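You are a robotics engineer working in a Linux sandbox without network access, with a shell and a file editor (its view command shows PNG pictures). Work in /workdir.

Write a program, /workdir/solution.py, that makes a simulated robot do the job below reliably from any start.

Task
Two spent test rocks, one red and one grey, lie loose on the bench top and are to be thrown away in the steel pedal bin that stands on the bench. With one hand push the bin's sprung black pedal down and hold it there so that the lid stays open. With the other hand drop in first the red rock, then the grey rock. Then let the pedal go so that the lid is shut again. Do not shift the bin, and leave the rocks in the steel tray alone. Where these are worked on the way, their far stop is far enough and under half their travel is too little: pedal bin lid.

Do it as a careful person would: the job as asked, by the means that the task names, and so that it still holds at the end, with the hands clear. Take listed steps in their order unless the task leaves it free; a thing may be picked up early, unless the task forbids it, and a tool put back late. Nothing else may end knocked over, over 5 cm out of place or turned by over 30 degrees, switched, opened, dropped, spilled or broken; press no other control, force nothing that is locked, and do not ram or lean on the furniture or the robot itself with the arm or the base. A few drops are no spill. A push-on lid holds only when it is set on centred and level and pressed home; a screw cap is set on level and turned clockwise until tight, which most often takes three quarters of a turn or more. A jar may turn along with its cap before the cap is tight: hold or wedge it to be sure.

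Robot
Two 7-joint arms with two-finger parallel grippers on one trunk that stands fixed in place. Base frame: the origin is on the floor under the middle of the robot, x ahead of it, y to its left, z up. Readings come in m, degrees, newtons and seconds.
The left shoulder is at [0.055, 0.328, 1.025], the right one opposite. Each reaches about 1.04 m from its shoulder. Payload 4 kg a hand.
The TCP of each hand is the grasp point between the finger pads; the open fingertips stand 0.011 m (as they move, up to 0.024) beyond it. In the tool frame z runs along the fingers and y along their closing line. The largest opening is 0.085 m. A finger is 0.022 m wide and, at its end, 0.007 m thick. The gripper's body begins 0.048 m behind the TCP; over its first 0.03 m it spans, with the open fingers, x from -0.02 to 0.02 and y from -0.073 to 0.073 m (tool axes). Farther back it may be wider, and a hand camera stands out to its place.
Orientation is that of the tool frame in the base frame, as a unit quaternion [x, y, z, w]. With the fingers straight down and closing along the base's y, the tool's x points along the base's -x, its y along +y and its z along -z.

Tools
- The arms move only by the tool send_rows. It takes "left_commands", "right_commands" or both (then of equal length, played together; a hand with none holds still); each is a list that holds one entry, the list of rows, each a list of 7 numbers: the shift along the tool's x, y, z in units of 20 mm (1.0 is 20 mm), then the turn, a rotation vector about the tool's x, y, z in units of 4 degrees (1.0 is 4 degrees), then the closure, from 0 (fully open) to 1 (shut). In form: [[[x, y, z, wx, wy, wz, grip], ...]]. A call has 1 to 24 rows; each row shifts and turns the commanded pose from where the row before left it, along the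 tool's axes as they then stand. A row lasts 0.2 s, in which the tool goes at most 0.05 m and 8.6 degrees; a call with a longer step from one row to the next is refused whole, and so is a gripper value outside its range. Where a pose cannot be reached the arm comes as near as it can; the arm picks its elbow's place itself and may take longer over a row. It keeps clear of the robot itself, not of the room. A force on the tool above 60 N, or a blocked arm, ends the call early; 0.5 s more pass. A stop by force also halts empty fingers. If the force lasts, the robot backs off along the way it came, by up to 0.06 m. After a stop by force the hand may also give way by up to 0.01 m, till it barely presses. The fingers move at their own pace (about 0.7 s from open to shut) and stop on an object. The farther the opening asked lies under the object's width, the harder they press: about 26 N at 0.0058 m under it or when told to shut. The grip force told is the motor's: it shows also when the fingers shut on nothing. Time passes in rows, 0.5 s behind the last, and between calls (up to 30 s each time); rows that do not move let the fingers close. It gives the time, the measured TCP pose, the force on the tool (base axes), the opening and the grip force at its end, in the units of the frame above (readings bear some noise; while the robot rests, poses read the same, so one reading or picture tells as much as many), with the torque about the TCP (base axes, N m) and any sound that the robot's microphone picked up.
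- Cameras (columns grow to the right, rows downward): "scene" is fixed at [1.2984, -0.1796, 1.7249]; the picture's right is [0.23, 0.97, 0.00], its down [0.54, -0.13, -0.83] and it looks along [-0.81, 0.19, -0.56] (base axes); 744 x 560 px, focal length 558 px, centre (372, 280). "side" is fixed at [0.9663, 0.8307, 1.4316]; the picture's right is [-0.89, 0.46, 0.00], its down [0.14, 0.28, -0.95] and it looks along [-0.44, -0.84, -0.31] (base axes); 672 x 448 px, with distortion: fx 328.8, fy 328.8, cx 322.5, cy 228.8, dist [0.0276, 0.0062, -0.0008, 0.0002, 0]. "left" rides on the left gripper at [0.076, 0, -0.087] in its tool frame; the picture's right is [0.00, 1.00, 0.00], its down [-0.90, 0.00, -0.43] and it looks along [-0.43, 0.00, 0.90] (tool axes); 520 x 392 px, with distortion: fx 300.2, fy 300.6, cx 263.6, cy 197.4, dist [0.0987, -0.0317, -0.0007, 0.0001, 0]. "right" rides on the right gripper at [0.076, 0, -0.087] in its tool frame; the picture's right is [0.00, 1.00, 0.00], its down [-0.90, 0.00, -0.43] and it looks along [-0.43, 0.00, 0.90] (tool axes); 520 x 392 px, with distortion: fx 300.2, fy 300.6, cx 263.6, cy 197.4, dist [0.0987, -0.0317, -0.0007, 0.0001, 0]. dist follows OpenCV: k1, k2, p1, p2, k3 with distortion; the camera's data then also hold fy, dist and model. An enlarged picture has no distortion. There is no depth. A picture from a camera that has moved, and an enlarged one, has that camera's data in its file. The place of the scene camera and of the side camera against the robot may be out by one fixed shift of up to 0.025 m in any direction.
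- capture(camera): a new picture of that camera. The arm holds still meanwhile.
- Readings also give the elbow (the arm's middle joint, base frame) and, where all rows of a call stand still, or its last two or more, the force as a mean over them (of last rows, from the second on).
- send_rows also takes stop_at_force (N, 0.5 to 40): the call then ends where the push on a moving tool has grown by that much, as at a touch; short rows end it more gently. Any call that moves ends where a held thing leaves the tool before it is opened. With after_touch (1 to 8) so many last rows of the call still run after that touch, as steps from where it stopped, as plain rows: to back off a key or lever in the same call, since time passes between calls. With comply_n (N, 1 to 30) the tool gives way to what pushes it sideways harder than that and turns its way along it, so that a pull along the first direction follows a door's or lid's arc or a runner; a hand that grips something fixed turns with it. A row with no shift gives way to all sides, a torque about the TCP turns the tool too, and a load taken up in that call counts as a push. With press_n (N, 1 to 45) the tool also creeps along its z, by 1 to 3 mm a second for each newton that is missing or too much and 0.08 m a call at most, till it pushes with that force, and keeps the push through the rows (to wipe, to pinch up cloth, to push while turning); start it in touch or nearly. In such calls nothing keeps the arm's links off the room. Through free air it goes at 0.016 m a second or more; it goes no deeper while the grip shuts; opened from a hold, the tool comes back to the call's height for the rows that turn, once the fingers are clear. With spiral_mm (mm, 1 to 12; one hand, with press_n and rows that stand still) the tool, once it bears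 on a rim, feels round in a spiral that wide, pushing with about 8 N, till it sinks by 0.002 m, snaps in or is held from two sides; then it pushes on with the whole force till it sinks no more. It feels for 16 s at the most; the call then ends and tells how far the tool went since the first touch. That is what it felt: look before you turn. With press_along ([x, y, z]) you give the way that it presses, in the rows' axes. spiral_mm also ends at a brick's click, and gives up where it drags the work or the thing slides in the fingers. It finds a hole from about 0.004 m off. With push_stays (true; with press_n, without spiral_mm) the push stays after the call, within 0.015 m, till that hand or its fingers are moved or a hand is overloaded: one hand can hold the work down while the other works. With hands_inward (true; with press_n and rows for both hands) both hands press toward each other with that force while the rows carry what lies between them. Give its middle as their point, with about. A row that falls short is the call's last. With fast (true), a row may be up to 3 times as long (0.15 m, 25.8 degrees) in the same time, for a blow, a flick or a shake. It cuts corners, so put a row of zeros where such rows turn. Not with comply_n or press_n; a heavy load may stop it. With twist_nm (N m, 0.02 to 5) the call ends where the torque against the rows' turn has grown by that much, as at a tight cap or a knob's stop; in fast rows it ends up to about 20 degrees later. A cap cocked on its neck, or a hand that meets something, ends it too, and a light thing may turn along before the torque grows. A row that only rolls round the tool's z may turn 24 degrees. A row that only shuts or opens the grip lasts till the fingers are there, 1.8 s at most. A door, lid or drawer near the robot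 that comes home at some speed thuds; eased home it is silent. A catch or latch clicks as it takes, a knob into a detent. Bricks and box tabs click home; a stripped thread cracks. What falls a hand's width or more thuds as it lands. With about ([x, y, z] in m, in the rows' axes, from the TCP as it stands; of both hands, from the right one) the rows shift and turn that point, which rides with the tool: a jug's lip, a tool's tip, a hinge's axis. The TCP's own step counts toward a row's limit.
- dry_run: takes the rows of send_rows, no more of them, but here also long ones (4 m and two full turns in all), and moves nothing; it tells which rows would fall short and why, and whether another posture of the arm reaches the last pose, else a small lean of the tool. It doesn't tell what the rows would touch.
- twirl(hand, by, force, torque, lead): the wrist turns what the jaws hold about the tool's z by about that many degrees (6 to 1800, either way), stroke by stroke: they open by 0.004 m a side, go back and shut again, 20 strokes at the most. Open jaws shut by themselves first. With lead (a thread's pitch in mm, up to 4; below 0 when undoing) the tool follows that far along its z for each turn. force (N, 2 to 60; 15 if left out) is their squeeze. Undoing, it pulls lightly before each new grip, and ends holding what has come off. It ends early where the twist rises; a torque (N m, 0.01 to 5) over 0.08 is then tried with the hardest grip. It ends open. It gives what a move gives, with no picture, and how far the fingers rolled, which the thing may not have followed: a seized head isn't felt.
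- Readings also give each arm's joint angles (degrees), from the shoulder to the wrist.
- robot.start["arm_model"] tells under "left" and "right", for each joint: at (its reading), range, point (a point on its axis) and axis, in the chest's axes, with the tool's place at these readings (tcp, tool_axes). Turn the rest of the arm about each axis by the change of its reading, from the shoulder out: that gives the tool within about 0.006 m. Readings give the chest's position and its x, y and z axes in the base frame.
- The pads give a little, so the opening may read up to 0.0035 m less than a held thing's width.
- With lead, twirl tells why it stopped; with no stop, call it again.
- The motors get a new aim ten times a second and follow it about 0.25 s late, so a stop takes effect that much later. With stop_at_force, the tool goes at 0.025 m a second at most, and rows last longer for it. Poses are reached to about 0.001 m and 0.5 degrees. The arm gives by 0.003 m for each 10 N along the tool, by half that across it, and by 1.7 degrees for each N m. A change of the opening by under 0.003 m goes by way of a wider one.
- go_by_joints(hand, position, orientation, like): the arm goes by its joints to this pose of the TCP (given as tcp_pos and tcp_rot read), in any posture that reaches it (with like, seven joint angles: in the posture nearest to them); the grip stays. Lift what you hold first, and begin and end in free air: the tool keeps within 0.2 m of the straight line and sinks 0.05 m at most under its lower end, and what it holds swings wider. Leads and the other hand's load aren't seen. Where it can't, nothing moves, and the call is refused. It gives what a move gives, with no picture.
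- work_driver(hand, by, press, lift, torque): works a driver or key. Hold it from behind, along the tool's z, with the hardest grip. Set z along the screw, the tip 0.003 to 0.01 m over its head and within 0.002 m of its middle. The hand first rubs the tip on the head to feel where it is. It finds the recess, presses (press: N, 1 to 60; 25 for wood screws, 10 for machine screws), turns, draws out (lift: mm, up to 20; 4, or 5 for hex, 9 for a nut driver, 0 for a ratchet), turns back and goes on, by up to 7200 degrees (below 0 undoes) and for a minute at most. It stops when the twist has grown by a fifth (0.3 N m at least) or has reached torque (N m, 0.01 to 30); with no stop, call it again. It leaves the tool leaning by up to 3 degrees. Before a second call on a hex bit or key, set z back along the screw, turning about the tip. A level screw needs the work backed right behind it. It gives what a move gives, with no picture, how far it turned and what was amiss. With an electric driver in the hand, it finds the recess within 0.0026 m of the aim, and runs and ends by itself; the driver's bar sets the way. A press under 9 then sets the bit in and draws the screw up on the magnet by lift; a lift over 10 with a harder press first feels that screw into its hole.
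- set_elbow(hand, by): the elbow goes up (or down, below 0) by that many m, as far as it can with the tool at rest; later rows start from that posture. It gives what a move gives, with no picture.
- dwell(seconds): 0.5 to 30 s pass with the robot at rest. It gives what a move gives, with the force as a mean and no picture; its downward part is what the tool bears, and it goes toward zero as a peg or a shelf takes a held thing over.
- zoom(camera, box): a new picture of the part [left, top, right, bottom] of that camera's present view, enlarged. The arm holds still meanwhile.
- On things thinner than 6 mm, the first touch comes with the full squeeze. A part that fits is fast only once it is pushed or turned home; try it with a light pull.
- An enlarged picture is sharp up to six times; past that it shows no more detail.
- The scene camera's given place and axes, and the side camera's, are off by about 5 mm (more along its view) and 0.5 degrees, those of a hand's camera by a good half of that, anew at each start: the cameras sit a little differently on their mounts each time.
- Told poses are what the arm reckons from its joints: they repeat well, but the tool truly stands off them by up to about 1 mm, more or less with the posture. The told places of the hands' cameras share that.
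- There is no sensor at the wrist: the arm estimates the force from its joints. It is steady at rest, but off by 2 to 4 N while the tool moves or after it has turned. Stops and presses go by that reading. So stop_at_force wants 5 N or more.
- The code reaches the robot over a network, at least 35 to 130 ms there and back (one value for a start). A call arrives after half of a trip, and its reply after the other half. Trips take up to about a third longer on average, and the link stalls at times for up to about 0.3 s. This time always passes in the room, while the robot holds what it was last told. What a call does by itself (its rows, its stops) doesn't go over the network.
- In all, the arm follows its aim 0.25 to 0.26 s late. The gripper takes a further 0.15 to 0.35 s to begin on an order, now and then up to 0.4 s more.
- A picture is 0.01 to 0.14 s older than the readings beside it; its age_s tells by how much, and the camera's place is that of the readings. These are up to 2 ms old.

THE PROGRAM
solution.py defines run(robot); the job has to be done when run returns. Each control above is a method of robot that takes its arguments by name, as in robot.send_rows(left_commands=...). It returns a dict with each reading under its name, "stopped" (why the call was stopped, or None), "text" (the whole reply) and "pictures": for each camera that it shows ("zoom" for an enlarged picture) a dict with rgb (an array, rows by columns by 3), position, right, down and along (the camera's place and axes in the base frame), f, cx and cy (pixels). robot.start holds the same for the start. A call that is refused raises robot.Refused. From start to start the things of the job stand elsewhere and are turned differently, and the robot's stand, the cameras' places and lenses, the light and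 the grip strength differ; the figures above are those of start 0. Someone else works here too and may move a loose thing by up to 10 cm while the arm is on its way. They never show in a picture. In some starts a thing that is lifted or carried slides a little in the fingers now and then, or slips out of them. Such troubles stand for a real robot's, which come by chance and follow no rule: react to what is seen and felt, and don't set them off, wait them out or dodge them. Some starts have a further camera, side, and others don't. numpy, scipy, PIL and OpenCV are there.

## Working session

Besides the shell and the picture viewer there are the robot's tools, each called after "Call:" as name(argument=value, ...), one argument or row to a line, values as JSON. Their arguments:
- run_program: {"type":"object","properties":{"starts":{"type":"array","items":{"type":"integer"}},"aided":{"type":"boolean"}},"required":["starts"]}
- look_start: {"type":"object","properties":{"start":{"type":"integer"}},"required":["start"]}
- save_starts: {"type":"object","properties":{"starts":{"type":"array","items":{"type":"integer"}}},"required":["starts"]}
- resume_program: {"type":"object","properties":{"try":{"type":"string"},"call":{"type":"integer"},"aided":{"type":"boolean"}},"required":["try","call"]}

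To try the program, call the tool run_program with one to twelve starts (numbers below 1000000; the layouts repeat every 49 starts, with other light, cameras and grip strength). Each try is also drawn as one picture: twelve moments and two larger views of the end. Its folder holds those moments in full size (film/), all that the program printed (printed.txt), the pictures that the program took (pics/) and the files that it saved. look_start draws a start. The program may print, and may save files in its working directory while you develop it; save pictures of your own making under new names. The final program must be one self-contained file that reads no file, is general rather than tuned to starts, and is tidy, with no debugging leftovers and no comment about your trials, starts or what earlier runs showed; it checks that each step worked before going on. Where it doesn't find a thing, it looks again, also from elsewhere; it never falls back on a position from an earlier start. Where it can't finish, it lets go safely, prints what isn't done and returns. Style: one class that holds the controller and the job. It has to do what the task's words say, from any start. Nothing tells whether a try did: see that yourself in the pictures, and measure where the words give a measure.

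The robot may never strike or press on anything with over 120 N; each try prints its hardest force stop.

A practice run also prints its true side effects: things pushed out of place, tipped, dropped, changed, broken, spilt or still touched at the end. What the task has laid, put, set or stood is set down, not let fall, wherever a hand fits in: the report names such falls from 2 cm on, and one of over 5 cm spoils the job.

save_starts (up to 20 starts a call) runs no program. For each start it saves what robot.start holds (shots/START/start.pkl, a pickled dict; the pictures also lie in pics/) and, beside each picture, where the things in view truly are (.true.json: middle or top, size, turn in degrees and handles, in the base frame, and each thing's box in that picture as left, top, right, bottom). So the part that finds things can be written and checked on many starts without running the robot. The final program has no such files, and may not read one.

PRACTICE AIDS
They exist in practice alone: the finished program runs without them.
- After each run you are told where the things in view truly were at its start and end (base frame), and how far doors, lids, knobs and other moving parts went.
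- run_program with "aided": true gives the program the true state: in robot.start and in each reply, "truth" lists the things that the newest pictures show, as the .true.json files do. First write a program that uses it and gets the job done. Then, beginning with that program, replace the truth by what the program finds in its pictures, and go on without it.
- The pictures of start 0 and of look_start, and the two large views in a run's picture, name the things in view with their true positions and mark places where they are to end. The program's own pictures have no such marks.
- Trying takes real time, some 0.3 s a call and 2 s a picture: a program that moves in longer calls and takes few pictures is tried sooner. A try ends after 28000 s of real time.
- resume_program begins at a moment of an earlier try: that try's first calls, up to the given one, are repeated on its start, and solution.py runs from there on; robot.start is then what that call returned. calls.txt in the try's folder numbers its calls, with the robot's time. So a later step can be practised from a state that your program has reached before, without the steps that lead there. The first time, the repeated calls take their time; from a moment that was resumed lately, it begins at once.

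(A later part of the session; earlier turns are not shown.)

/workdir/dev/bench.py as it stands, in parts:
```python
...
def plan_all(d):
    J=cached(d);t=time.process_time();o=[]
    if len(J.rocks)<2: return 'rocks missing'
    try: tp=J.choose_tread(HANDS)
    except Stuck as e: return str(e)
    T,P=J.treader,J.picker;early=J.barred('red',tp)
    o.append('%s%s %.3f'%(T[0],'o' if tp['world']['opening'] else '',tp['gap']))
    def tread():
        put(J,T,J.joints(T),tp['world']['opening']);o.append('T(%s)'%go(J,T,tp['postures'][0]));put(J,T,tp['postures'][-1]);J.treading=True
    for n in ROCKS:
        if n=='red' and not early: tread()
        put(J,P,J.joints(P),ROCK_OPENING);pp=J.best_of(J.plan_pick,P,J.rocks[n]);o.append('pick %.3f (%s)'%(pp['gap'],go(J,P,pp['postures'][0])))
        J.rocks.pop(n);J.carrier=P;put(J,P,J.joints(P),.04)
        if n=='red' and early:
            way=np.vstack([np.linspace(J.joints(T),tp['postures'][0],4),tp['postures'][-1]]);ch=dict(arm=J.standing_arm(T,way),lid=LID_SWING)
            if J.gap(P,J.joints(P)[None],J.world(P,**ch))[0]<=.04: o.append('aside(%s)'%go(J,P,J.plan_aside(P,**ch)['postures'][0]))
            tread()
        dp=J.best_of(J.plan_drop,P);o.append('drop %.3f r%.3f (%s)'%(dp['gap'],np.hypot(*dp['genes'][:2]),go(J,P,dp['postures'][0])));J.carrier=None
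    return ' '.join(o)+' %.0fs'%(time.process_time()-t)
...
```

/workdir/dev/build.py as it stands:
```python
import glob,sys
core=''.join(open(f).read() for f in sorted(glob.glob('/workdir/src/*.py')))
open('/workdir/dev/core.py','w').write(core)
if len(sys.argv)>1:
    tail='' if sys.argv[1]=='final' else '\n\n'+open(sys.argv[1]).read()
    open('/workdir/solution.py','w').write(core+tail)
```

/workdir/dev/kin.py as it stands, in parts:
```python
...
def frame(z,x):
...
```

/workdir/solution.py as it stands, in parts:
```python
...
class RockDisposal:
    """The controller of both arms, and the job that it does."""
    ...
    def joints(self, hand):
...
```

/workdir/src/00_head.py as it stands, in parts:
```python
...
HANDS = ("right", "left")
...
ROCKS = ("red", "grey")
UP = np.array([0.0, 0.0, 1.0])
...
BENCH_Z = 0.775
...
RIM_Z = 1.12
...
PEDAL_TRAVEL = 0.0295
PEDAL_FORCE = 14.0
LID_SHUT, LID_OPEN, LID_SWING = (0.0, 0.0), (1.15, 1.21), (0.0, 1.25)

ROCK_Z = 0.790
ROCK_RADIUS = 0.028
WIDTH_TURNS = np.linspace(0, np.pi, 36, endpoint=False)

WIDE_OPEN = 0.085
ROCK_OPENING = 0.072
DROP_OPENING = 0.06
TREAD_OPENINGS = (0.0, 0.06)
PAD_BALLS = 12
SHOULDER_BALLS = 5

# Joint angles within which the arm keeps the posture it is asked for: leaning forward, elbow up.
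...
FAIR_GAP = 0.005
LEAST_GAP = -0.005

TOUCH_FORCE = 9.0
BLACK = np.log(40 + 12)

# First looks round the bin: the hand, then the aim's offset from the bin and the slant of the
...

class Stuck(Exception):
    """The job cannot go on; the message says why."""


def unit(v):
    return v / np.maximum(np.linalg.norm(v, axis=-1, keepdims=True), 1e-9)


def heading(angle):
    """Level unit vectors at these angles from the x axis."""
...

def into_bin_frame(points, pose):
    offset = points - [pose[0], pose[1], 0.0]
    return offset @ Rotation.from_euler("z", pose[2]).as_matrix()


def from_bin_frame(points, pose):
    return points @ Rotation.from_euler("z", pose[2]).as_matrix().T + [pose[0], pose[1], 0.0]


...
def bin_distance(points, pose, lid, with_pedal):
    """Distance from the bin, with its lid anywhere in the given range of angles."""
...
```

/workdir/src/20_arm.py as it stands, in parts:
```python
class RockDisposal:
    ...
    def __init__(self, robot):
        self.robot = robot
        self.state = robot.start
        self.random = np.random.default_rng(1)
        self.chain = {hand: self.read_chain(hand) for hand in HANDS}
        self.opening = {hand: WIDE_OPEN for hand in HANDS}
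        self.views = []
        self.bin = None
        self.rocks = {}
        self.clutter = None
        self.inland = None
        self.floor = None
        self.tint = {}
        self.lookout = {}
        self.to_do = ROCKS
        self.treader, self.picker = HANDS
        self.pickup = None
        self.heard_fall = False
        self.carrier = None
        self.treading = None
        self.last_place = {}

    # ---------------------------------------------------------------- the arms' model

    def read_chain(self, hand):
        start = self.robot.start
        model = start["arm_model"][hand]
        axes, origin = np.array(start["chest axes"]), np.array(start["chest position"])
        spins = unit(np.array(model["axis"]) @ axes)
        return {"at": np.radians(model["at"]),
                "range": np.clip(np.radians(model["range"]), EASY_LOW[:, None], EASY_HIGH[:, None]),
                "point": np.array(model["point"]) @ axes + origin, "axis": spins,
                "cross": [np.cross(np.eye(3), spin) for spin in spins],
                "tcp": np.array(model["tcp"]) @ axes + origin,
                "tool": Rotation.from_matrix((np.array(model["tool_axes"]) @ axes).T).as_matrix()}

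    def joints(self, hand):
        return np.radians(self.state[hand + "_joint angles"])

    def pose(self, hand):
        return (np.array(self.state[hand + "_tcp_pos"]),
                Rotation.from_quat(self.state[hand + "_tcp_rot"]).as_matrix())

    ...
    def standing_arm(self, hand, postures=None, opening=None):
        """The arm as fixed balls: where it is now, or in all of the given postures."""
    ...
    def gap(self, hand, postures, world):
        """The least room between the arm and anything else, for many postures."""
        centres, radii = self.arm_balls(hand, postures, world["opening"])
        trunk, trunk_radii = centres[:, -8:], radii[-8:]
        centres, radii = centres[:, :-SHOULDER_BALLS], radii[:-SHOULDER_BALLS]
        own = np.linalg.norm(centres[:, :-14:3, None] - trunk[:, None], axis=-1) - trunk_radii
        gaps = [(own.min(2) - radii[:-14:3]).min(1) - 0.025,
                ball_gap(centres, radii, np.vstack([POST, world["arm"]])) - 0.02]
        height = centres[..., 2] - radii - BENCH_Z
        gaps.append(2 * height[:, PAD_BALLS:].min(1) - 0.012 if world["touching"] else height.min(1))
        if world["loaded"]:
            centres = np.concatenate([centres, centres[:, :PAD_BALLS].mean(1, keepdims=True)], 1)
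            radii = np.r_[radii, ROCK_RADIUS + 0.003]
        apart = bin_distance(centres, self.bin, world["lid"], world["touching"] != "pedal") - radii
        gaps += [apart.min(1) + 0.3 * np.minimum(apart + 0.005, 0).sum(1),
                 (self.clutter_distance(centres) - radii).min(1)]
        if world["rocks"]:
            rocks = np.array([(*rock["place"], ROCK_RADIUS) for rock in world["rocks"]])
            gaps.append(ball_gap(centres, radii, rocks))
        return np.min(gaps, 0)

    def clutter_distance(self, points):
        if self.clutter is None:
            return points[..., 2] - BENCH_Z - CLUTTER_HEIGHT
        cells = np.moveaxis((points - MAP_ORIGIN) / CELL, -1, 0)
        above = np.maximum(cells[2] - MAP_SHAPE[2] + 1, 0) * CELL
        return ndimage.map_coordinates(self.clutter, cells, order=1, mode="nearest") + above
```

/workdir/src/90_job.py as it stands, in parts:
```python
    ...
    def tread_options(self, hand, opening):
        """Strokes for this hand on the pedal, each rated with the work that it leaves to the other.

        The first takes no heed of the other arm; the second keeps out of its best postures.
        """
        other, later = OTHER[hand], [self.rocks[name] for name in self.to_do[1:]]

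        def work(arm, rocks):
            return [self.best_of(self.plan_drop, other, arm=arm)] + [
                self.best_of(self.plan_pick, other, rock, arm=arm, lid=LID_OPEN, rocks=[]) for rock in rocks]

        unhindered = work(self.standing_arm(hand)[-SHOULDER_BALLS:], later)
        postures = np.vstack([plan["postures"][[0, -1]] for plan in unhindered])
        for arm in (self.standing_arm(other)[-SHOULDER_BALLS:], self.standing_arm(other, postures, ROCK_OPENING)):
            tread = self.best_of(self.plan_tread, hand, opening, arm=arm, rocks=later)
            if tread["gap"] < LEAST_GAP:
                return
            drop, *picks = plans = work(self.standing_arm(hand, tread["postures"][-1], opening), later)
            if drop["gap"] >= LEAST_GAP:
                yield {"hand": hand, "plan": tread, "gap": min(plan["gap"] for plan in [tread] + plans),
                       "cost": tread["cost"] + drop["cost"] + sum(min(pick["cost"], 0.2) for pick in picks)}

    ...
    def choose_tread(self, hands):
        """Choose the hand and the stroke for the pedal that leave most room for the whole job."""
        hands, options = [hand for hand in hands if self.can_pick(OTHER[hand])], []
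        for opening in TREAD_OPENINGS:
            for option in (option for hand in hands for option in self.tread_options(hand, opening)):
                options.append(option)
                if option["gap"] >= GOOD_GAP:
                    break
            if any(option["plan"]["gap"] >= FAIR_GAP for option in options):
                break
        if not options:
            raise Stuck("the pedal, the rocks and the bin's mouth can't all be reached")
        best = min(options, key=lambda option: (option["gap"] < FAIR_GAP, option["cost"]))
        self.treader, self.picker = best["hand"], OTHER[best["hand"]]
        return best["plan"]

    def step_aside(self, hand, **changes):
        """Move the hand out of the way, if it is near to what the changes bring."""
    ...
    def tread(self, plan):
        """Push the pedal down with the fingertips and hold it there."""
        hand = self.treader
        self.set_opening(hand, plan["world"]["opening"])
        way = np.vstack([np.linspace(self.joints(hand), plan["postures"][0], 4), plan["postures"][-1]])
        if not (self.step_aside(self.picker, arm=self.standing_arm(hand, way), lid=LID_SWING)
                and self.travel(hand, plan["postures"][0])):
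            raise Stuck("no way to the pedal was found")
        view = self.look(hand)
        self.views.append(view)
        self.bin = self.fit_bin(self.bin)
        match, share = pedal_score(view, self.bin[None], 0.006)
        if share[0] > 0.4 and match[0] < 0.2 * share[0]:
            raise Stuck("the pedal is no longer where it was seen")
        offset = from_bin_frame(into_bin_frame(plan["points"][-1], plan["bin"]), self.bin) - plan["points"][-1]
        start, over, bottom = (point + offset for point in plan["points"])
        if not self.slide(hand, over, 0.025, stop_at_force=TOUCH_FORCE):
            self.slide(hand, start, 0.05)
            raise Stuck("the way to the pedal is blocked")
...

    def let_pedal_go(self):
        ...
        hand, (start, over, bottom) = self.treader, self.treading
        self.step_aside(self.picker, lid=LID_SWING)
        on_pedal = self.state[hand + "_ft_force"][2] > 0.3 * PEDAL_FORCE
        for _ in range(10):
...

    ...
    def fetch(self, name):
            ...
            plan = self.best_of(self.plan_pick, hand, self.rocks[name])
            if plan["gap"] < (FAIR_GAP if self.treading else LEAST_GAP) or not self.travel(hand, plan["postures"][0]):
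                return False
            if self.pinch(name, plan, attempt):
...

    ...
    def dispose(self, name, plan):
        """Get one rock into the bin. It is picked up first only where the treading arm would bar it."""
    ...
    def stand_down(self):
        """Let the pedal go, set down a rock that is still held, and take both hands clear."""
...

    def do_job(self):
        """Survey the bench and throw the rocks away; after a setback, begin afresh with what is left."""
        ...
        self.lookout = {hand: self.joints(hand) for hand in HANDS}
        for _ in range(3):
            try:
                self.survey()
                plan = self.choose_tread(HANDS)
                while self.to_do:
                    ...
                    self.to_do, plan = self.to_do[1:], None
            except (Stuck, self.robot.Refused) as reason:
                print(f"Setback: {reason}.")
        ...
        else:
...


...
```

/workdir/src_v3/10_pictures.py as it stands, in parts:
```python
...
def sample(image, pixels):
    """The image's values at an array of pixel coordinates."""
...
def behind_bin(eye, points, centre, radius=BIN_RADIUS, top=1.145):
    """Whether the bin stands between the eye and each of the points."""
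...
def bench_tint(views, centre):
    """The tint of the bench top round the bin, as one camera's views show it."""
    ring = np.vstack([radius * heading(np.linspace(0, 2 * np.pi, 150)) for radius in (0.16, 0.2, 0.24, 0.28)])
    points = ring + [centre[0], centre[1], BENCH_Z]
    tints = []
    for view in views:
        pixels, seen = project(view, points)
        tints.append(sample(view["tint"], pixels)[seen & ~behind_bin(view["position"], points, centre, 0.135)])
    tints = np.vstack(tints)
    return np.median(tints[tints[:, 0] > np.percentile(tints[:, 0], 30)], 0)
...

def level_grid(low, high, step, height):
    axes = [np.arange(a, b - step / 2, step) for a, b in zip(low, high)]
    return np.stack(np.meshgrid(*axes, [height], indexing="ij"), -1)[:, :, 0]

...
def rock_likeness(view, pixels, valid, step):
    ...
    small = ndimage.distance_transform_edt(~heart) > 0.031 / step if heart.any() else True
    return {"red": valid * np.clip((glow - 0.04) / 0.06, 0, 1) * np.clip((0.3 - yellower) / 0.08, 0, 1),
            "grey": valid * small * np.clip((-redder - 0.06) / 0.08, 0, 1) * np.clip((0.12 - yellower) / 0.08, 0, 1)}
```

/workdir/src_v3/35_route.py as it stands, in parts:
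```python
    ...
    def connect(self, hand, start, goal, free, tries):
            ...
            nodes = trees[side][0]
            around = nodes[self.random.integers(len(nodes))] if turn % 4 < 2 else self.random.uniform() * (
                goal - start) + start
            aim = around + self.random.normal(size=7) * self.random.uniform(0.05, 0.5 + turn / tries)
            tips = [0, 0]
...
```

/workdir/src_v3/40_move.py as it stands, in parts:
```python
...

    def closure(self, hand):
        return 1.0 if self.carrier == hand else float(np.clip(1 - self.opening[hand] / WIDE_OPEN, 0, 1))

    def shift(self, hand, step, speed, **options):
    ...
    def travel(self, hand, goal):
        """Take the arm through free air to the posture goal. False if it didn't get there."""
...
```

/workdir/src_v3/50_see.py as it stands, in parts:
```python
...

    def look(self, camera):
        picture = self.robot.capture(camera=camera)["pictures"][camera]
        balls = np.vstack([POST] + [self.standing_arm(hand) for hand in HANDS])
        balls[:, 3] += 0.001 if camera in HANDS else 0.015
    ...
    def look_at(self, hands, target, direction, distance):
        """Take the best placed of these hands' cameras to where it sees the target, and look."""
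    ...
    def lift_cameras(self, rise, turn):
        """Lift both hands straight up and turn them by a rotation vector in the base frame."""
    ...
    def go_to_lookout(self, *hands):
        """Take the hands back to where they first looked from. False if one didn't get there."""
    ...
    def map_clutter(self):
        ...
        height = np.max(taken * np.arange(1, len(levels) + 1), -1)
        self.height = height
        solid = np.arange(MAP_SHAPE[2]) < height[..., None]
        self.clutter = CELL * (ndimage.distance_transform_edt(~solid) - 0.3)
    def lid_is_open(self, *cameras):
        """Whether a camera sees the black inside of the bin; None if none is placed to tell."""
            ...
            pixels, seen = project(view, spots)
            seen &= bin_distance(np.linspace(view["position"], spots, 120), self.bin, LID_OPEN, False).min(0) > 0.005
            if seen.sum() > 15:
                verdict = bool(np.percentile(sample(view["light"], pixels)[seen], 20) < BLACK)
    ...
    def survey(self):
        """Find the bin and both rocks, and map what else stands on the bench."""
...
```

View /workdir/runs/026_start2950/film.png

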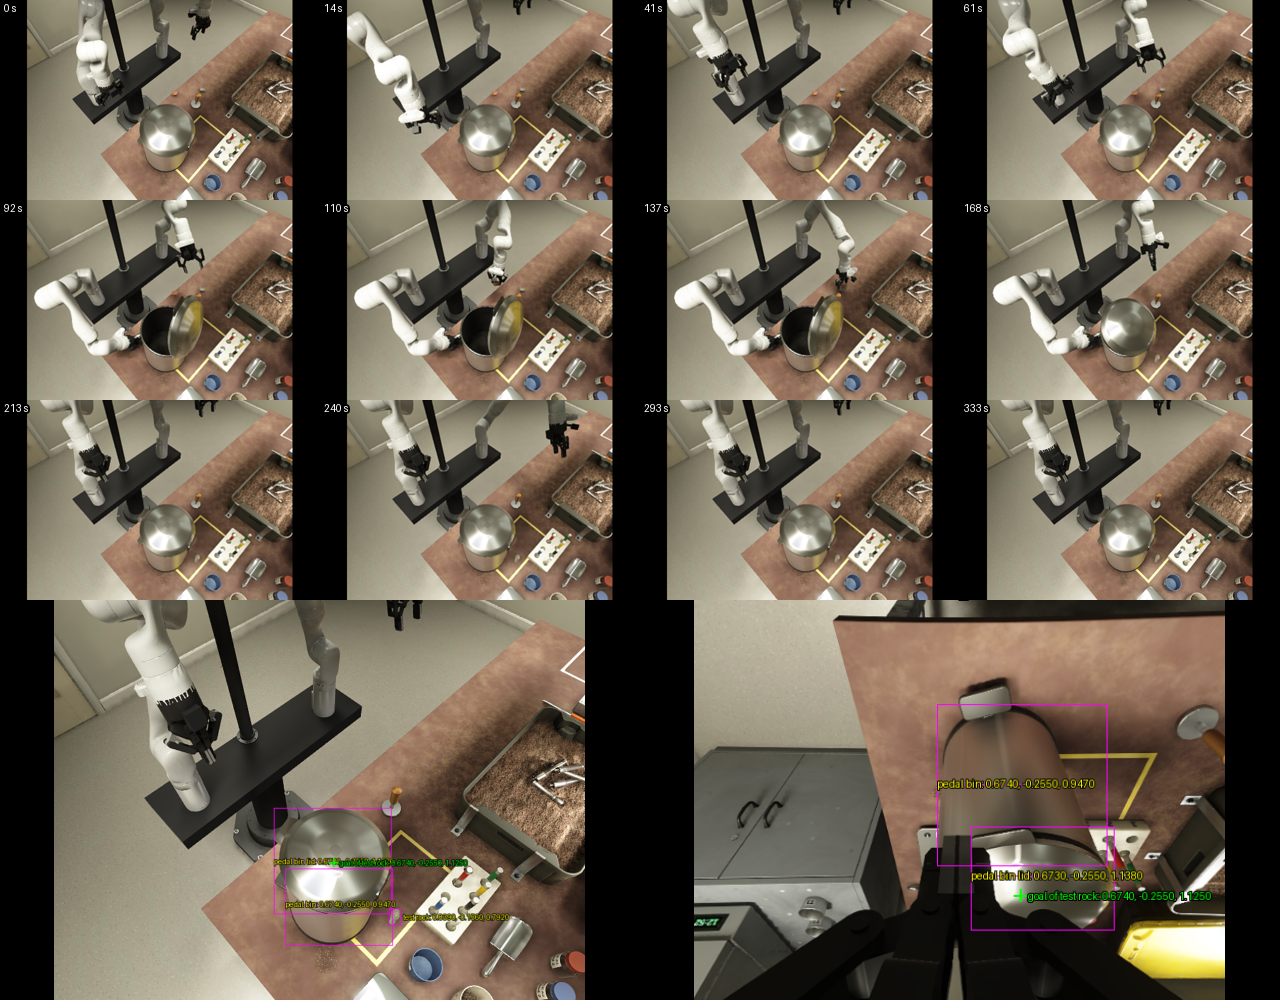

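```bash
cd /workdir && rm -rf src_v4 && cp -r src src_v4 && python3 - <<'E'
import glob
def sub(f,a,b):
    s=open(f).read(); assert s.count(a)==1,(f,a,s.count(a)); open(f,'w').write(s.replace(a,b))
sub('src/00_head.py','''class Stuck(Exception):
    """The job cannot go on; the message says why."""


''','')
sub('src/50_see.py','        self.height = height\n','')
sub('src/90_job.py','''            except (Stuck, self.robot.Refused) as reason:''','''            except Exception as reason:  # whatever went wrong, the hands have to let go safely''')
for f in glob.glob('src/*.py'):
    s=open(f).read(); open(f,'w').write(s.replace('raise Stuck(','raise RuntimeError('))
sub('src/90_job.py','"no way to the pedal was found"','"the hand did not get to the pedal"')
sub('src/90_job.py','''        self.step_aside(self.picker, lid=LID_SWING)
''','''        for _ in range(3):
            if self.step_aside(self.picker, lid=LID_SWING):
                break
''')
s=open('src/90_job.py').read()
a=s.index('    def do_job(self):')
s=s[:a]+'''    def report(self):
        """Say what isn't done. The lid is looked at from the front if no camera can tell as it is."""
        if self.to_do:
            print("Not done: not in the bin:", ", ".join(f"the {name} rock" for name in self.to_do))
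            return
        lid_open = self.lid_is_open("scene", *HANDS)
        if lid_open is None:
            self.look_at(HANDS, np.r_[self.bin[:2], RIM_Z], -0.4 * heading(self.bin[2]) - UP, 0.4)
            lid_open = self.lid_is_open(*HANDS)
            self.go_to_lookout(*HANDS)
        print({False: "Done: both rocks are in the bin and its lid is shut.",
               True: "Not done: both rocks are in the bin, but its lid has not shut.",
               None: "Both rocks are in the bin and the pedal is let go; the lid is out of sight."}[lid_open])

    def do_job(self):
        """Survey the bench and throw the rocks away; after a setback, begin afresh with what is left."""
        self.lift_cameras(0.17, (0.0, -0.3, 0.0))
        self.lookout = {hand: self.joints(hand) for hand in HANDS}
        for _ in range(4):
            try:
                self.survey()
                plan = self.choose_tread(HANDS)
                while self.to_do:
                    self.dispose(self.to_do[0], plan)
                    self.to_do, plan = self.to_do[1:], None
            except Exception as reason:  # whatever went wrong, the hands have to let go safely
                print(f"Setback: {reason}.")
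            self.stand_down()
            if self.carrier or not self.to_do:
                break
        self.report()


def run(robot):
    RockDisposal(robot).do_job()
'''
open('src/90_job.py','w').write(s)
E
sed -i 's/except Stuck as e/except RuntimeError as e/' dev/bench.py
python3 dev/build.py final; awk 'length>110{print FILENAME":"FNR": "length}' src/*.py | wc -l; awk 'length>110{print FILENAME":"FNR": "length}' src/*.py | tr '\n' ' '; python3 -m pyflakes solution.py 2>&1 | head; python3 -m pycodestyle --max-line-length=120 solution.py 2>&1 | head
python3 - <<'E'
import ast,re
s=open('/workdir/solution.py').read();t=ast.parse(s)
names=set()
for n in ast.walk(t):
    if isinstance(n,ast.FunctionDef): names.add(n.name)
for n in t.body:
    if isinstance(n,ast.Assign):
        for x in ast.walk(n.targets[0]):
            if isinstance(x,ast.Name): names.add(x.id)
for n in ast.walk(t):
    if isinstance(n,ast.Attribute) and isinstance(n.ctx,ast.Store): names.add(n.attr)
print([(n,len(re.findall(r'\b%s\b'%n,s))) for n in sorted(names) if len(re.findall(r'\b%s\b'%n,s))<2])
# unused locals
for f in ast.walk(t):
    if isinstance(f,ast.FunctionDef):
        st={x.id for x in ast.walk(f) if isinstance(x,ast.Name) and isinstance(x.ctx,ast.Store)}|{a.arg for a in f.args.args}
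        ld={x.id for x in ast.walk(f) if isinstance(x,ast.Name) and isinstance(x.ctx,ast.Load)}
        if st-ld-{'_','self'}: print(f.name,st-ld-{'_','self'})
print([f.name for f in ast.walk(t) if isinstance(f,ast.FunctionDef) and not ast.get_docstring(f)])
E
```

```text
6
src/10_pictures.py:130: 111 src/10_pictures.py:172: 117 src/50_see.py:187: 117 src/90_job.py:25: 114 src/90_job.py:90: 111 src/90_job.py:130: 118 
python3.13: No module named pyflakes
python3.13: No module named pycodestyle
[('__init__', 1), ('run', 1)]
['unit', 'into_bin_frame', 'from_bin_frame', 'level_grid', 'run', '__init__', 'read_chain', 'joints', 'pose', 'clutter_distance', 'closure', 'look', 'describe', 'describe', 'describe', 'describe', 'describe', 'grow', 'branch', 'work', 'free']
```

```bash
cd /workdir && python3 - <<'E'
def sub(f,a,b):
    f='src/'+f;s=open(f).read(); assert s.count(a)==1,(f,a,s.count(a)); open(f,'w').write(s.replace(a,b))
H,P,A,L,R,M,S,J='00_head.py 10_pictures.py 20_arm.py 30_plan.py 35_route.py 40_move.py 50_see.py 90_job.py'.split()
sub(P,'''    ring = np.vstack([radius * heading(np.linspace(0, 2 * np.pi, 150)) for radius in (0.16, 0.2, 0.24, 0.28)])
    points = ring + [centre[0], centre[1], BENCH_Z]
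''','''    circle = heading(np.linspace(0, 2 * np.pi, 150))
    points = np.vstack([radius * circle for radius in (0.16, 0.2, 0.24, 0.28)]) + np.r_[centre[:2], BENCH_Z]
''')
sub(P,'''        tints.append(sample(view["tint"], pixels)[seen & ~behind_bin(view["position"], points, centre, 0.135)])
''','''        seen &= ~behind_bin(view["position"], points, centre, 0.135)
        tints.append(sample(view["tint"], pixels)[seen])
''')
sub(P,'''    return {"red": valid * np.clip((glow - 0.04) / 0.06, 0, 1) * np.clip((0.3 - yellower) / 0.08, 0, 1),
            "grey": valid * small * np.clip((-redder - 0.06) / 0.08, 0, 1) * np.clip((0.12 - yellower) / 0.08, 0, 1)}
''','''    red = np.clip((glow - 0.04) / 0.06, 0, 1) * np.clip((0.3 - yellower) / 0.08, 0, 1)
    grey = np.clip((-redder - 0.06) / 0.08, 0, 1) * np.clip((0.12 - yellower) / 0.08, 0, 1)
    return {"red": valid * red, "grey": valid * small * grey}

''')
sub(P,'''def level_grid(low, high, step, height):
''','''def level_grid(low, high, step, height):
    """Points at one height that cover the rectangle between two corners."""
''')
sub(H,'''def unit(v):
''','''def unit(v):
    """The vectors scaled to length one."""
''')
sub(H,'''def into_bin_frame(points, pose):
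''','''def into_bin_frame(points, pose):
    """Base-frame points in the frame of a bin at pose, which is (x, y, heading of the pedal)."""
''')
sub(H,'''def from_bin_frame(points, pose):
''','''def from_bin_frame(points, pose):
    """Points given in the frame of a bin at pose, in the base frame."""
''')
sub(H,'''PEDAL_FORCE = 14.0
LID_SHUT''','''PEDAL_FORCE = 14.0  # newtons, at which the pedal bears on its stop
LID_SHUT''')
sub(H,'''LID_SWING = (0.0, 0.0), (1.15, 1.21), (0.0, 1.25)
''','''LID_SWING = (0.0, 0.0), (1.15, 1.21), (0.0, 1.25)  # ranges of the lid's angle
''')
sub(H,'''ROCK_Z = 0.790
''','''# A rock on the bench, and the directions in which its width is measured.
ROCK_Z = 0.790
''')
sub(H,'''WIDE_OPEN = 0.085
ROCK_OPENING = 0.072
DROP_OPENING = 0.06
TREAD_OPENINGS = (0.0, 0.06)
PAD_BALLS = 12
SHOULDER_BALLS = 5
''','''# Openings of the fingers; of those for the pedal, the first that leaves room is taken.
WIDE_OPEN = 0.085
ROCK_OPENING = 0.072
DROP_OPENING = 0.06
TREAD_OPENINGS = (0.0, 0.06)

# The arm's model is a row of balls: the pads come first, the links and the shoulder last.
PAD_BALLS = 12
LINK_BALLS = 14
UPPER_ARM_BALLS = 8
SHOULDER_BALLS = 5
''')
sub(H,'''TOUCH_FORCE = 9.0
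BLACK = np.log(40 + 12)
''','''TOUCH_FORCE = 9.0  # newtons, at which a careful move stops
BLACK = np.log(40 + 12)  # the bin's inside is darker than this, on the views' scale of light
''')
sub(A,'''        trunk, trunk_radii = centres[:, -8:], radii[-8:]
        centres, radii = centres[:, :-SHOULDER_BALLS], radii[:-SHOULDER_BALLS]
        own = np.linalg.norm(centres[:, :-14:3, None] - trunk[:, None], axis=-1) - trunk_radii
        gaps = [(own.min(2) - radii[:-14:3]).min(1) - 0.025,
''','''        upper, upper_radii = centres[:, -UPPER_ARM_BALLS:], radii[-UPPER_ARM_BALLS:]
        centres, radii = centres[:, :-SHOULDER_BALLS], radii[:-SHOULDER_BALLS]
        own = np.linalg.norm(centres[:, :-LINK_BALLS:3, None] - upper[:, None], axis=-1) - upper_radii
        gaps = [(own.min(2) - radii[:-LINK_BALLS:3]).min(1) - 0.025,
''')
sub(A,'''        self.views = []
        self.bin = None
        self.rocks = {}
        self.clutter = None
        self.inland = None
        self.floor = None
        self.tint = {}
        self.lookout = {}
        self.to_do = ROCKS
        self.treader, self.picker = HANDS
        self.pickup = None
        self.heard_fall = False
        self.carrier = None
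        self.treading = None
        self.last_place = {}
''','''        self.lookout = {}       # each arm's posture high over the bench

        self.views = []         # the hand cameras' pictures of the survey
        self.tint = {}          # the bench top's tint in each of those cameras
        self.bin = None         # x, y and the heading of the pedal
        self.rocks = {}         # the rocks that are known to lie on the bench
        self.last_place = {}    # where each rock was last seen or held
        self.inland = None      # map of the distance from the bench top's edge
        self.floor = None       # map of where there is no bench
        self.clutter = None     # map of the distance from the other things on the bench

        self.to_do = ROCKS
        self.treader, self.picker = HANDS
        self.treading = None    # the points of the stroke, while the pedal is held
        self.carrier = None     # the hand that holds a rock
        self.pickup = None      # the stroke by which that rock was picked up
        self.heard_fall = False
''')
sub(A,'''    def read_chain(self, hand):
''','''    def read_chain(self, hand):
        """The arm's joints and tool in the base frame, from the model that the robot gives."""
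''')
sub(A,'''    def joints(self, hand):
''','''    def joints(self, hand):
        """The arm's present posture."""
''')
sub(A,'''    def pose(self, hand):
''','''    def pose(self, hand):
        """The tool's present place and frame."""
''')
sub(A,'''    def clutter_distance(self, points):
''','''    def clutter_distance(self, points):
        """Distance from the things on the bench; until they are mapped, they may be anywhere."""
''')
sub(M,'''    def closure(self, hand):
''','''    def closure(self, hand):
        """The gripper's command that keeps its opening, or its hold on a rock."""
''')
sub(S,'''    def look(self, camera):
''','''    def look(self, camera):
        """A new view from this camera."""
''')
sub(S,'''            seen &= bin_distance(np.linspace(view["position"], spots, 120), self.bin, LID_OPEN, False).min(0) > 0.005
''','''            sight_lines = np.linspace(view["position"], spots, 120)
            seen &= bin_distance(sight_lines, self.bin, LID_OPEN, False).min(0) > 0.005
''')
sub(J,'''        for arm in (self.standing_arm(other)[-SHOULDER_BALLS:], self.standing_arm(other, postures, ROCK_OPENING)):
''','''        for arm in (self.standing_arm(other)[-SHOULDER_BALLS:],
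                    self.standing_arm(other, postures, ROCK_OPENING)):
''')
sub(J,'''        offset = from_bin_frame(into_bin_frame(plan["points"][-1], plan["bin"]), self.bin) - plan["points"][-1]
''','''        aim = plan["points"][-1]
        offset = from_bin_frame(into_bin_frame(aim, plan["bin"]), self.bin) - aim
''')
sub(J,'''            if plan["gap"] < (FAIR_GAP if self.treading else LEAST_GAP) or not self.travel(hand, plan["postures"][0]):
''','''            needed = FAIR_GAP if self.treading else LEAST_GAP
            if plan["gap"] < needed or not self.travel(hand, plan["postures"][0]):
''')
sub(R,'''            around = nodes[self.random.integers(len(nodes))] if turn % 4 < 2 else self.random.uniform() * (
                goal - start) + start
''','''            if turn % 4 < 2:
                around = nodes[self.random.integers(len(nodes))]
            else:
                around = start + self.random.uniform() * (goal - start)
''')
E
python3 dev/build.py final; awk 'length>110{print FILENAME":"FNR": "length}' solution.py; grep -n -B3 "^class \|^def project\|^def run\|# -------" solution.py | grep -v "^--" | cut -c1-90 | head -70; cd dev; export OMP_NUM_THREADS=1 OPENBLAS_NUM_THREADS=1; python3 bench.py 0 0 37 35
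```

```text
173-    return np.array(balls)
174-
175-
176:def project(view, points):
349-    return {"red": valid * red, "grey": valid * small * grey}
350-
351-
352:class RockDisposal:
376-        self.pickup = None      # the stroke by which that rock was picked up
377-        self.heard_fall = False
378-
379:    # ---------------------------------------------------------------- the arms' model
489-        above = np.maximum(cells[2] - MAP_SHAPE[2] + 1, 0) * CELL
490-        return ndimage.map_coordinates(self.clutter, cells, order=1, mode="nearest") +
491-
492:    # ---------------------------------------------------------------- choosing poses
634-        bounds = [(-3.2, 3.2), (0, 1.1), (-4, 4), (0.7 * distance, 1.4 * distance), (-
635-        return self.search(hand, self.world(hand), bounds, describe)
636-
637:    # ---------------------------------------------------------------- finding ways
727-        cells = np.moveaxis((points - MAP_ORIGIN)[..., :2] / CELL, -1, 0)
728-        return ndimage.map_coordinates(self.inland, cells, order=1, mode="nearest")
729-
730:    # ---------------------------------------------------------------- moving
816-            like = like - miss
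817-        return True
818-
819:    # ---------------------------------------------------------------- looking
1073-                raise RuntimeError(f"the {name} rock was not found")
1074-        self.map_clutter()
1075-
1076:    # ---------------------------------------------------------------- the pedal
1192-            self.shift(hand, -0.03 * self.pose(hand)[1][:, 2], 0.025, stop_at_force=T
1193-        self.slide(hand, start, 0.08)
1194-
1195:    # ---------------------------------------------------------------- the rocks
1301-                early = True
1302-        raise RuntimeError(f"the {name} rock did not go in after several attempts")
1303-
1304:    # ---------------------------------------------------------------- the job
1346-        self.report()
1347-
1348-
1349:def run(robot):
 0 r 0.026 T(5/0.5) pick 0.064 (4/0.5) drop 0.039 r0.021 (4/0.6 z1.22 e0.04) pick 0.054 (5/0.8) drop 0.041 r0.028 (3/0.6 z1.21 e0.19) 11s
37 l 0.010 T(4/0.8) pick 0.028 (4/0.7) drop 0.039 r0.042 (6/0.4 z1.22 e0.11) pick 0.018 (4/0.7) drop 0.023 r0.039 (8/0.8 z1.19 e0.14) 24s
35 the pedal, the rocks and the bin's mouth can't all be reached
```

```bash
cd /workdir && python3 dev/build.py dev/tail_log.py && echo built
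```

```text
built
```

Call:
run_program(
  starts=[991,1964,2975,2977,2978,87],
)

```text
start 991: the program ran to its end; ended at 256 s after 127 calls; force stops 0; side effects: none; picture: runs/027_start991/film.png
truly, at the start (base frame, m): pedal bin lid middle [0.72, -0.28, 1.138], turned to -0.0 degrees (shut 0.0, open 94.0); test rock middle [0.682, -0.059, 0.789], turned -162.0 degrees; pedal bin middle [0.72, -0.279, 0.947], turned 0.0 degrees; test rock middle [0.697, 0.202, 0.789], turned -177.0 degrees
truly, at the end (base frame, m): pedal bin lid middle [0.72, -0.28, 1.138], turned to -0.0 degrees (shut 0.0, open 94.0); test rock middle [0.624, -0.297, 0.819], turned -67.0 degrees; pedal bin middle [0.72, -0.279, 0.947], turned 0.0 degrees; test rock middle [0.752, -0.207, 0.815], turned -12.0 degrees
truly, parts that move: pedal bin lid turns from 0 (shut) to 94 (open) degrees: -0 at the start, -0 to 68.2 on the way, -0 at the end; pedal turns from 0 (shut) to 6 (open) degrees: -0 at the start, -0 to 6.5 on the way, -0 at the end; bench scale tare button slides from 0 (shut) to 2 (open) mm: -0 at the start, -0 to -0 on the way, -0 at the end
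Done: both rocks are in the bin and its lid is shut.

start 1964: the program ran to its end; ended at 251 s after 111 calls; force stops 0; side effects: none; picture: runs/027_start1964/film.png
truly, at the start (base frame, m): pedal bin lid middle [0.382, -0.66, 1.138], turned to -0.0 degrees (shut 0.0, open 94.0); test rock middle [0.47, -0.373, 0.789], turned 51.0 degrees; pedal bin middle [0.383, -0.66, 0.947], turned -104.0 degrees; test rock middle [0.573, -0.281, 0.789], turned -153.0 degrees; pedal middle [0.238, -0.624, 0.814], turned to -0.0 degrees (shut 0.0, open 6.0)
truly, at the end (base frame, m): pedal bin lid middle [0.382, -0.66, 1.138], turned to -0.0 degrees (shut 0.0, open 94.0); test rock middle [0.441, -0.643, 0.813], turned 72.0 degrees; pedal bin middle [0.383, -0.661, 0.947], turned -104.0 degrees; test rock middle [0.351, -0.581, 0.812], turned -83.0 degrees
truly, parts that move: pedal bin lid turns from 0 (shut) to 94 (open) degrees: -0 at the start, -0 to 68.2 on the way, -0 at the end; pedal turns from 0 (shut) to 6 (open) degrees: -0 at the start, -0 to 6.5 on the way, -0 at the end; bench scale tare button slides from 0 (shut) to 2 (open) mm: -0 at the start, -0 to -0 on the way, -0 at the end
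Done: both rocks are in the bin and its lid is shut.

start 2975: the program ran to its end; ended at 324 s after 145 calls; force stops 0; side effects: none; picture: runs/027_start2975/film.png
truly, at the start (base frame, m): pedal bin lid middle [0.746, -0.149, 1.138], turned to -0.0 degrees (shut 0.0, open 94.0); test rock middle [0.634, 0.034, 0.789], turned 172.0 degrees; pedal bin middle [0.745, -0.149, 0.947], turned 96.0 degrees; test rock middle [0.533, 0.138, 0.789], turned -138.0 degrees
truly, at the end (base frame, m): pedal bin lid middle [0.745, -0.15, 1.138], turned to -0.0 degrees (shut 0.0, open 94.0); test rock middle [0.634, 0.034, 0.789], turned 172.0 degrees; pedal bin middle [0.744, -0.15, 0.947], turned 96.0 degrees; test rock middle [0.533, 0.138, 0.789], turned -138.0 degrees
truly, parts that move: pedal bin lid turns from 0 (shut) to 94 (open) degrees: -0 at the start, -0 to -0 on the way, -0 at the end; pedal turns from 0 (shut) to 6 (open) degrees: -0 at the start, -0 to -0 on the way, -0 at the end
Setback: the pedal, the rocks and the bin's mouth can't all be reached.
Setback: the pedal, the rocks and the bin's mouth can't all be reached.
STOP t=238 stopped in row 10 (left hand): the force on the tool changed by as much as was asked; the 
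Setback: the way to the pedal is blocked.
Setback: the pedal, the rocks and the bin's mouth can't all be reached.
Not done: not in the bin: the red rock, the grey rock

start 2977: the program ran to its end; ended at 631 s after 311 calls; force stops 0; side effects: none; picture: runs/027_start2977/film.png
truly, at the start (base frame, m): pedal bin lid middle [0.765, -0.07, 1.138], turned to -0.0 degrees (shut 0.0, open 94.0); test rock middle [0.573, 0.08, 0.789], turned -111.0 degrees; pedal bin middle [0.765, -0.071, 0.947], turned 168.0 degrees; test rock middle [0.678, 0.341, 0.789], turned -128.0 degrees
truly, at the end (base frame, m): pedal bin lid middle [0.766, -0.07, 1.138], turned to -0.0 degrees (shut 0.0, open 94.0); pedal bin middle [0.766, -0.071, 0.947], turned 168.0 degrees; test rock middle [0.74, 0.415, 0.788], turned -159.0 degrees
truly, parts that move: pedal bin lid turns from 0 (shut) to 94 (open) degrees: -0 at the start, -0 to 68.2 on the way, -0 at the end; pedal turns from 0 (shut) to 6 (open) degrees: -0 at the start, -0 to 6.5 on the way, -0 at the end
STOP t=176 stopped in row 4 (right hand): the held thing left the tool; the commanded pose is now the
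STOP t=265 stopped in row 2 (right hand): the held thing left the tool; the commanded pose is now the
STOP t=284 stopped in row 2 (right hand): the held thing left the tool; the commanded pose is now the
Setback: the grey rock could not be picked up.
Setback: the pedal is no longer where it was seen.
Setback: the pedal is no longer where it was seen.
Setback: the pedal is no longer where it was seen.
Not done: not in the bin: the grey rock

start 2978: the program ran to its end; ended at 208 s after 104 calls; force stops 0; side effects: none; picture: runs/027_start2978/film.png
truly, at the start (base frame, m): pedal bin lid middle [0.719, -0.287, 1.138], turned to -0.0 degrees (shut 0.0, open 94.0); test rock middle [0.523, -0.059, 0.789], turned -108.0 degrees; pedal bin middle [0.719, -0.288, 0.947], turned 167.0 degrees; test rock middle [0.622, 0.071, 0.789], turned 48.0 degrees
truly, at the end (base frame, m): pedal bin lid middle [0.72, -0.287, 1.138], turned to -0.0 degrees (shut 0.0, open 94.0); test rock middle [0.651, -0.243, 0.807], turned -46.0 degrees; pedal bin middle [0.719, -0.288, 0.947], turned 167.0 degrees; test rock middle [0.635, -0.318, 0.818], turned -147.0 degrees
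truly, parts that move: pedal bin lid turns from 0 (shut) to 94 (open) degrees: -0 at the start, -0 to 68.2 on the way, -0 at the end; pedal turns from 0 (shut) to 6 (open) degrees: -0 at the start, -0 to 6.5 on the way, -0 at the end; bench scale tare button slides from 0 (shut) to 2 (open) mm: -0 at the start, -0 to -0 on the way, -0 at the end
Done: both rocks are in the bin and its lid is shut.

start 87: the program ran to its end; ended at 234 s after 103 calls; force stops 0; side effects: none; picture: runs/027_start87/film.png
truly, at the start (base frame, m): pedal bin lid middle [0.719, -0.287, 1.138], turned to -0.0 degrees (shut 0.0, open 94.0); test rock middle [0.523, -0.059, 0.789], turned -108.0 degrees; pedal bin middle [0.719, -0.288, 0.947], turned 167.0 degrees; test rock middle [0.622, 0.071, 0.789], turned 48.0 degrees
truly, at the end (base frame, m): pedal bin lid middle [0.72, -0.287, 1.138], turned to -0.0 degrees (shut 0.0, open 94.0); test rock middle [0.748, -0.198, 0.807], turned 1.0 degrees; pedal bin middle [0.719, -0.288, 0.947], turned 167.0 degrees; test rock middle [0.657, -0.297, 0.815], turned 127.0 degrees
truly, parts that move: pedal bin lid turns from 0 (shut) to 94 (open) degrees: -0 at the start, -0 to 68.2 on the way, -0 at the end; pedal turns from 0 (shut) to 6 (open) degrees: -0 at the start, -0 to 6.5 on the way, -0 at the end; bench scale tare button slides from 0 (shut) to 2 (open) mm: -0 at the start, -0 to -0 on the way, -0 at the end
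Done: both rocks are in the bin and its lid is shut.
```

```bash
cd /workdir && grep -v "height\|keep_pedal\|  gaps\|plan_drop\|plan_tread" runs/027_start2977/log.txt | sed 's/   */ /g; s/the commanded pose is now the measured one//' | awk '/choose_tread ->/{p=1} p' | grep -v "look \|set_opening right -> 0.07\|^[ 0-9.]*> " | cut -c1-200 | awk '!/plan_pick (left|right) [23]/' | head -70
```

```text
 41.5 26 choose_tread -> gap 0.018 cost 0.017 genes [0.159, -0.014, 0.514, 0.716, 2.577]
 41.5 26 plan_pick right -> gap 0.030 cost 0.014 genes [-3.319, 0.087, 0.023]
 41.5 26 barred red -> False
 63.7 27 set_opening left -> 0.000
 63.7 27 plan_aside right -> gap 0.133 cost 0.003 genes [0.01, -0.019, -0.097, -1.206, 0.0, -1.802]
 68.3 30 step_aside right -> True
 71.1 32 fit_bin -> [0.767, -0.071, 1.377]
 71.1 32 match [0.48 0.5 ]
 81.7 35 !! send_rows None ['heard: click'] [([0.384, -0.355, 1.203], [0.6, 1.4, -0.1], 0.0851), ([0.81, 0.089, 0.819], [-2.4, -1.0, 9.7], 0.0)]
 84.7 39 tread -> None
 86.5 40 plan_pick right 1 -> gap 0.030 cost 0.013 genes [-3.321, 0.087, 0.024]
 94.1 44 find_rock red -> rock [0.578, 0.081]
 98.1 46 find_rock red -> rock [0.578, 0.08]
 103.0 48 set_opening right -> 0.042
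 104.3 49 set_opening right -> 0.042
 107.0 50 pinch red -> True
 107.0 50 fetch red -> True
 116.9 56 lid_is_open right scene -> True
 122.1 58 !! send_rows None ['heard: thud'] [([0.748, -0.023, 1.157], [0.0, 0.9, -0.1], 0.0605), ([0.81, 0.089, 0.814], [-5.9, -0.5, 15.9], 0.0)]
 122.1 58 set_opening right -> 0.060
 124.0 59 drop red -> True
 124.0 59 dispose red -> None
 125.8 60 plan_pick right 1 -> gap 0.022 cost 0.032 genes [-0.76, -0.95, -0.009]
 142.2 68 find_rock grey -> rock [0.671, 0.342]
 145.2 70 find_rock grey -> rock [0.672, 0.342]
 150.3 72 set_opening right -> 0.018
 155.0 74 pinch grey -> False
 156.3 75 plan_pick right 1 -> gap 0.026 cost 0.030 genes [-0.612, -0.95, -0.028]
 158.9 78 find_rock grey -> rock [0.686, 0.367]
 159.9 79 pinch grey -> False
 161.2 80 plan_pick right 1 -> gap 0.013 cost 0.040 genes [-0.759, -0.95, -0.016]
 165.4 82 find_rock grey -> rock [0.686, 0.368]
 168.8 84 find_rock grey -> rock [0.686, 0.368]
 174.0 86 set_opening right -> 0.032
 177.5 87 !! send_rows stopped in row 4 (right hand): the held thing left the tool;  [] [([0.678, 0.36, 0.797], [-1.2, 0.4, 0.9], 0.0), ([0.811, 0.089, 0.815], [-0.4, -1.6, 2.6], 0.0)]
 177.5 87 set_opening right -> 0.000
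 180.2 88 pinch grey -> False
 187.8 96 plan_pick right 1 -> gap 0.013 cost 0.040 genes [-0.741, -0.95, -0.027]
 191.6 98 find_rock grey -> rock [0.705, 0.384]
 192.5 99 pinch grey -> False
 193.8 100 plan_pick right 1 -> gap 0.005 cost 0.053 genes [-0.913, -0.95, -0.007]
 193.8 100 fetch grey -> False
 193.8 100 plan_aside right -> gap 0.081 cost 0.007 genes [-0.152, -0.165, 0.057, 1.703, 0.16, -1.271]
 205.7 105 step_aside right -> True
 233.9 113 let_pedal_go -> None
 252.0 122 plan_pick right 1 -> gap 0.037 cost 0.027 genes [-0.814, -0.892, 0.013]
 256.6 125 find_rock grey -> rock [0.706, 0.385]
 260.0 127 find_rock grey -> rock [0.706, 0.385]
 264.7 129 !! send_rows stopped in row 2 (right hand): the held thing left the tool;  [] [([0.699, 0.377, 0.797], [0.3, 0.8, 0.2], 0.0224), ([0.373, 0.336, 1.3], [3.9, -3.1, 1.0], 0.0)]
 264.7 129 set_opening right -> 0.022
 269.1 131 pinch grey -> False
 270.4 132 plan_pick right 1 -> gap 0.036 cost 0.029 genes [-0.814, -0.897, 0.024]
 271.8 134 find_rock grey -> rock [0.718, 0.401]
 272.8 135 pinch grey -> False
 274.1 136 plan_pick right 1 -> gap 0.032 cost 0.036 genes [-0.904, -0.95, 0.043]
 276.0 138 find_rock grey -> rock [0.717, 0.401]
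 279.1 140 find_rock grey -> rock [0.718, 0.402]
 283.7 142 !! send_rows stopped in row 2 (right hand): the held thing left the tool;  [] [([0.709, 0.393, 0.796], [-1.0, 1.4, 1.0], 0.0156), ([0.373, 0.336, 1.3], [3.9, -2.3, 2.4], 0.0)]
 283.7 142 set_opening right -> 0.016
 288.4 144 pinch grey -> False
 289.8 145 plan_pick right 1 -> gap 0.033 cost 0.038 genes [-0.838, -0.95, 0.006]
 291.4 147 find_rock grey -> rock [0.733, 0.417]
 292.3 148 pinch grey -> False
 293.7 149 plan_pick right 1 -> gap -1.000 cost 0.275 genes [-0.463, -0.827, -0.087]
 293.7 149 fetch grey -> False
 293.7 149 EXC dispose RuntimeError('the grey rock could not be picked up')
 310.5 155 stand_down -> None
 310.5 159 spot_bin -> [[0.77, -0.072], 3.5185986]
 343.5 178 fit_bin -> [0.769, -0.067, 1.393]
 343.5 178 match [0.93 1. ]
```

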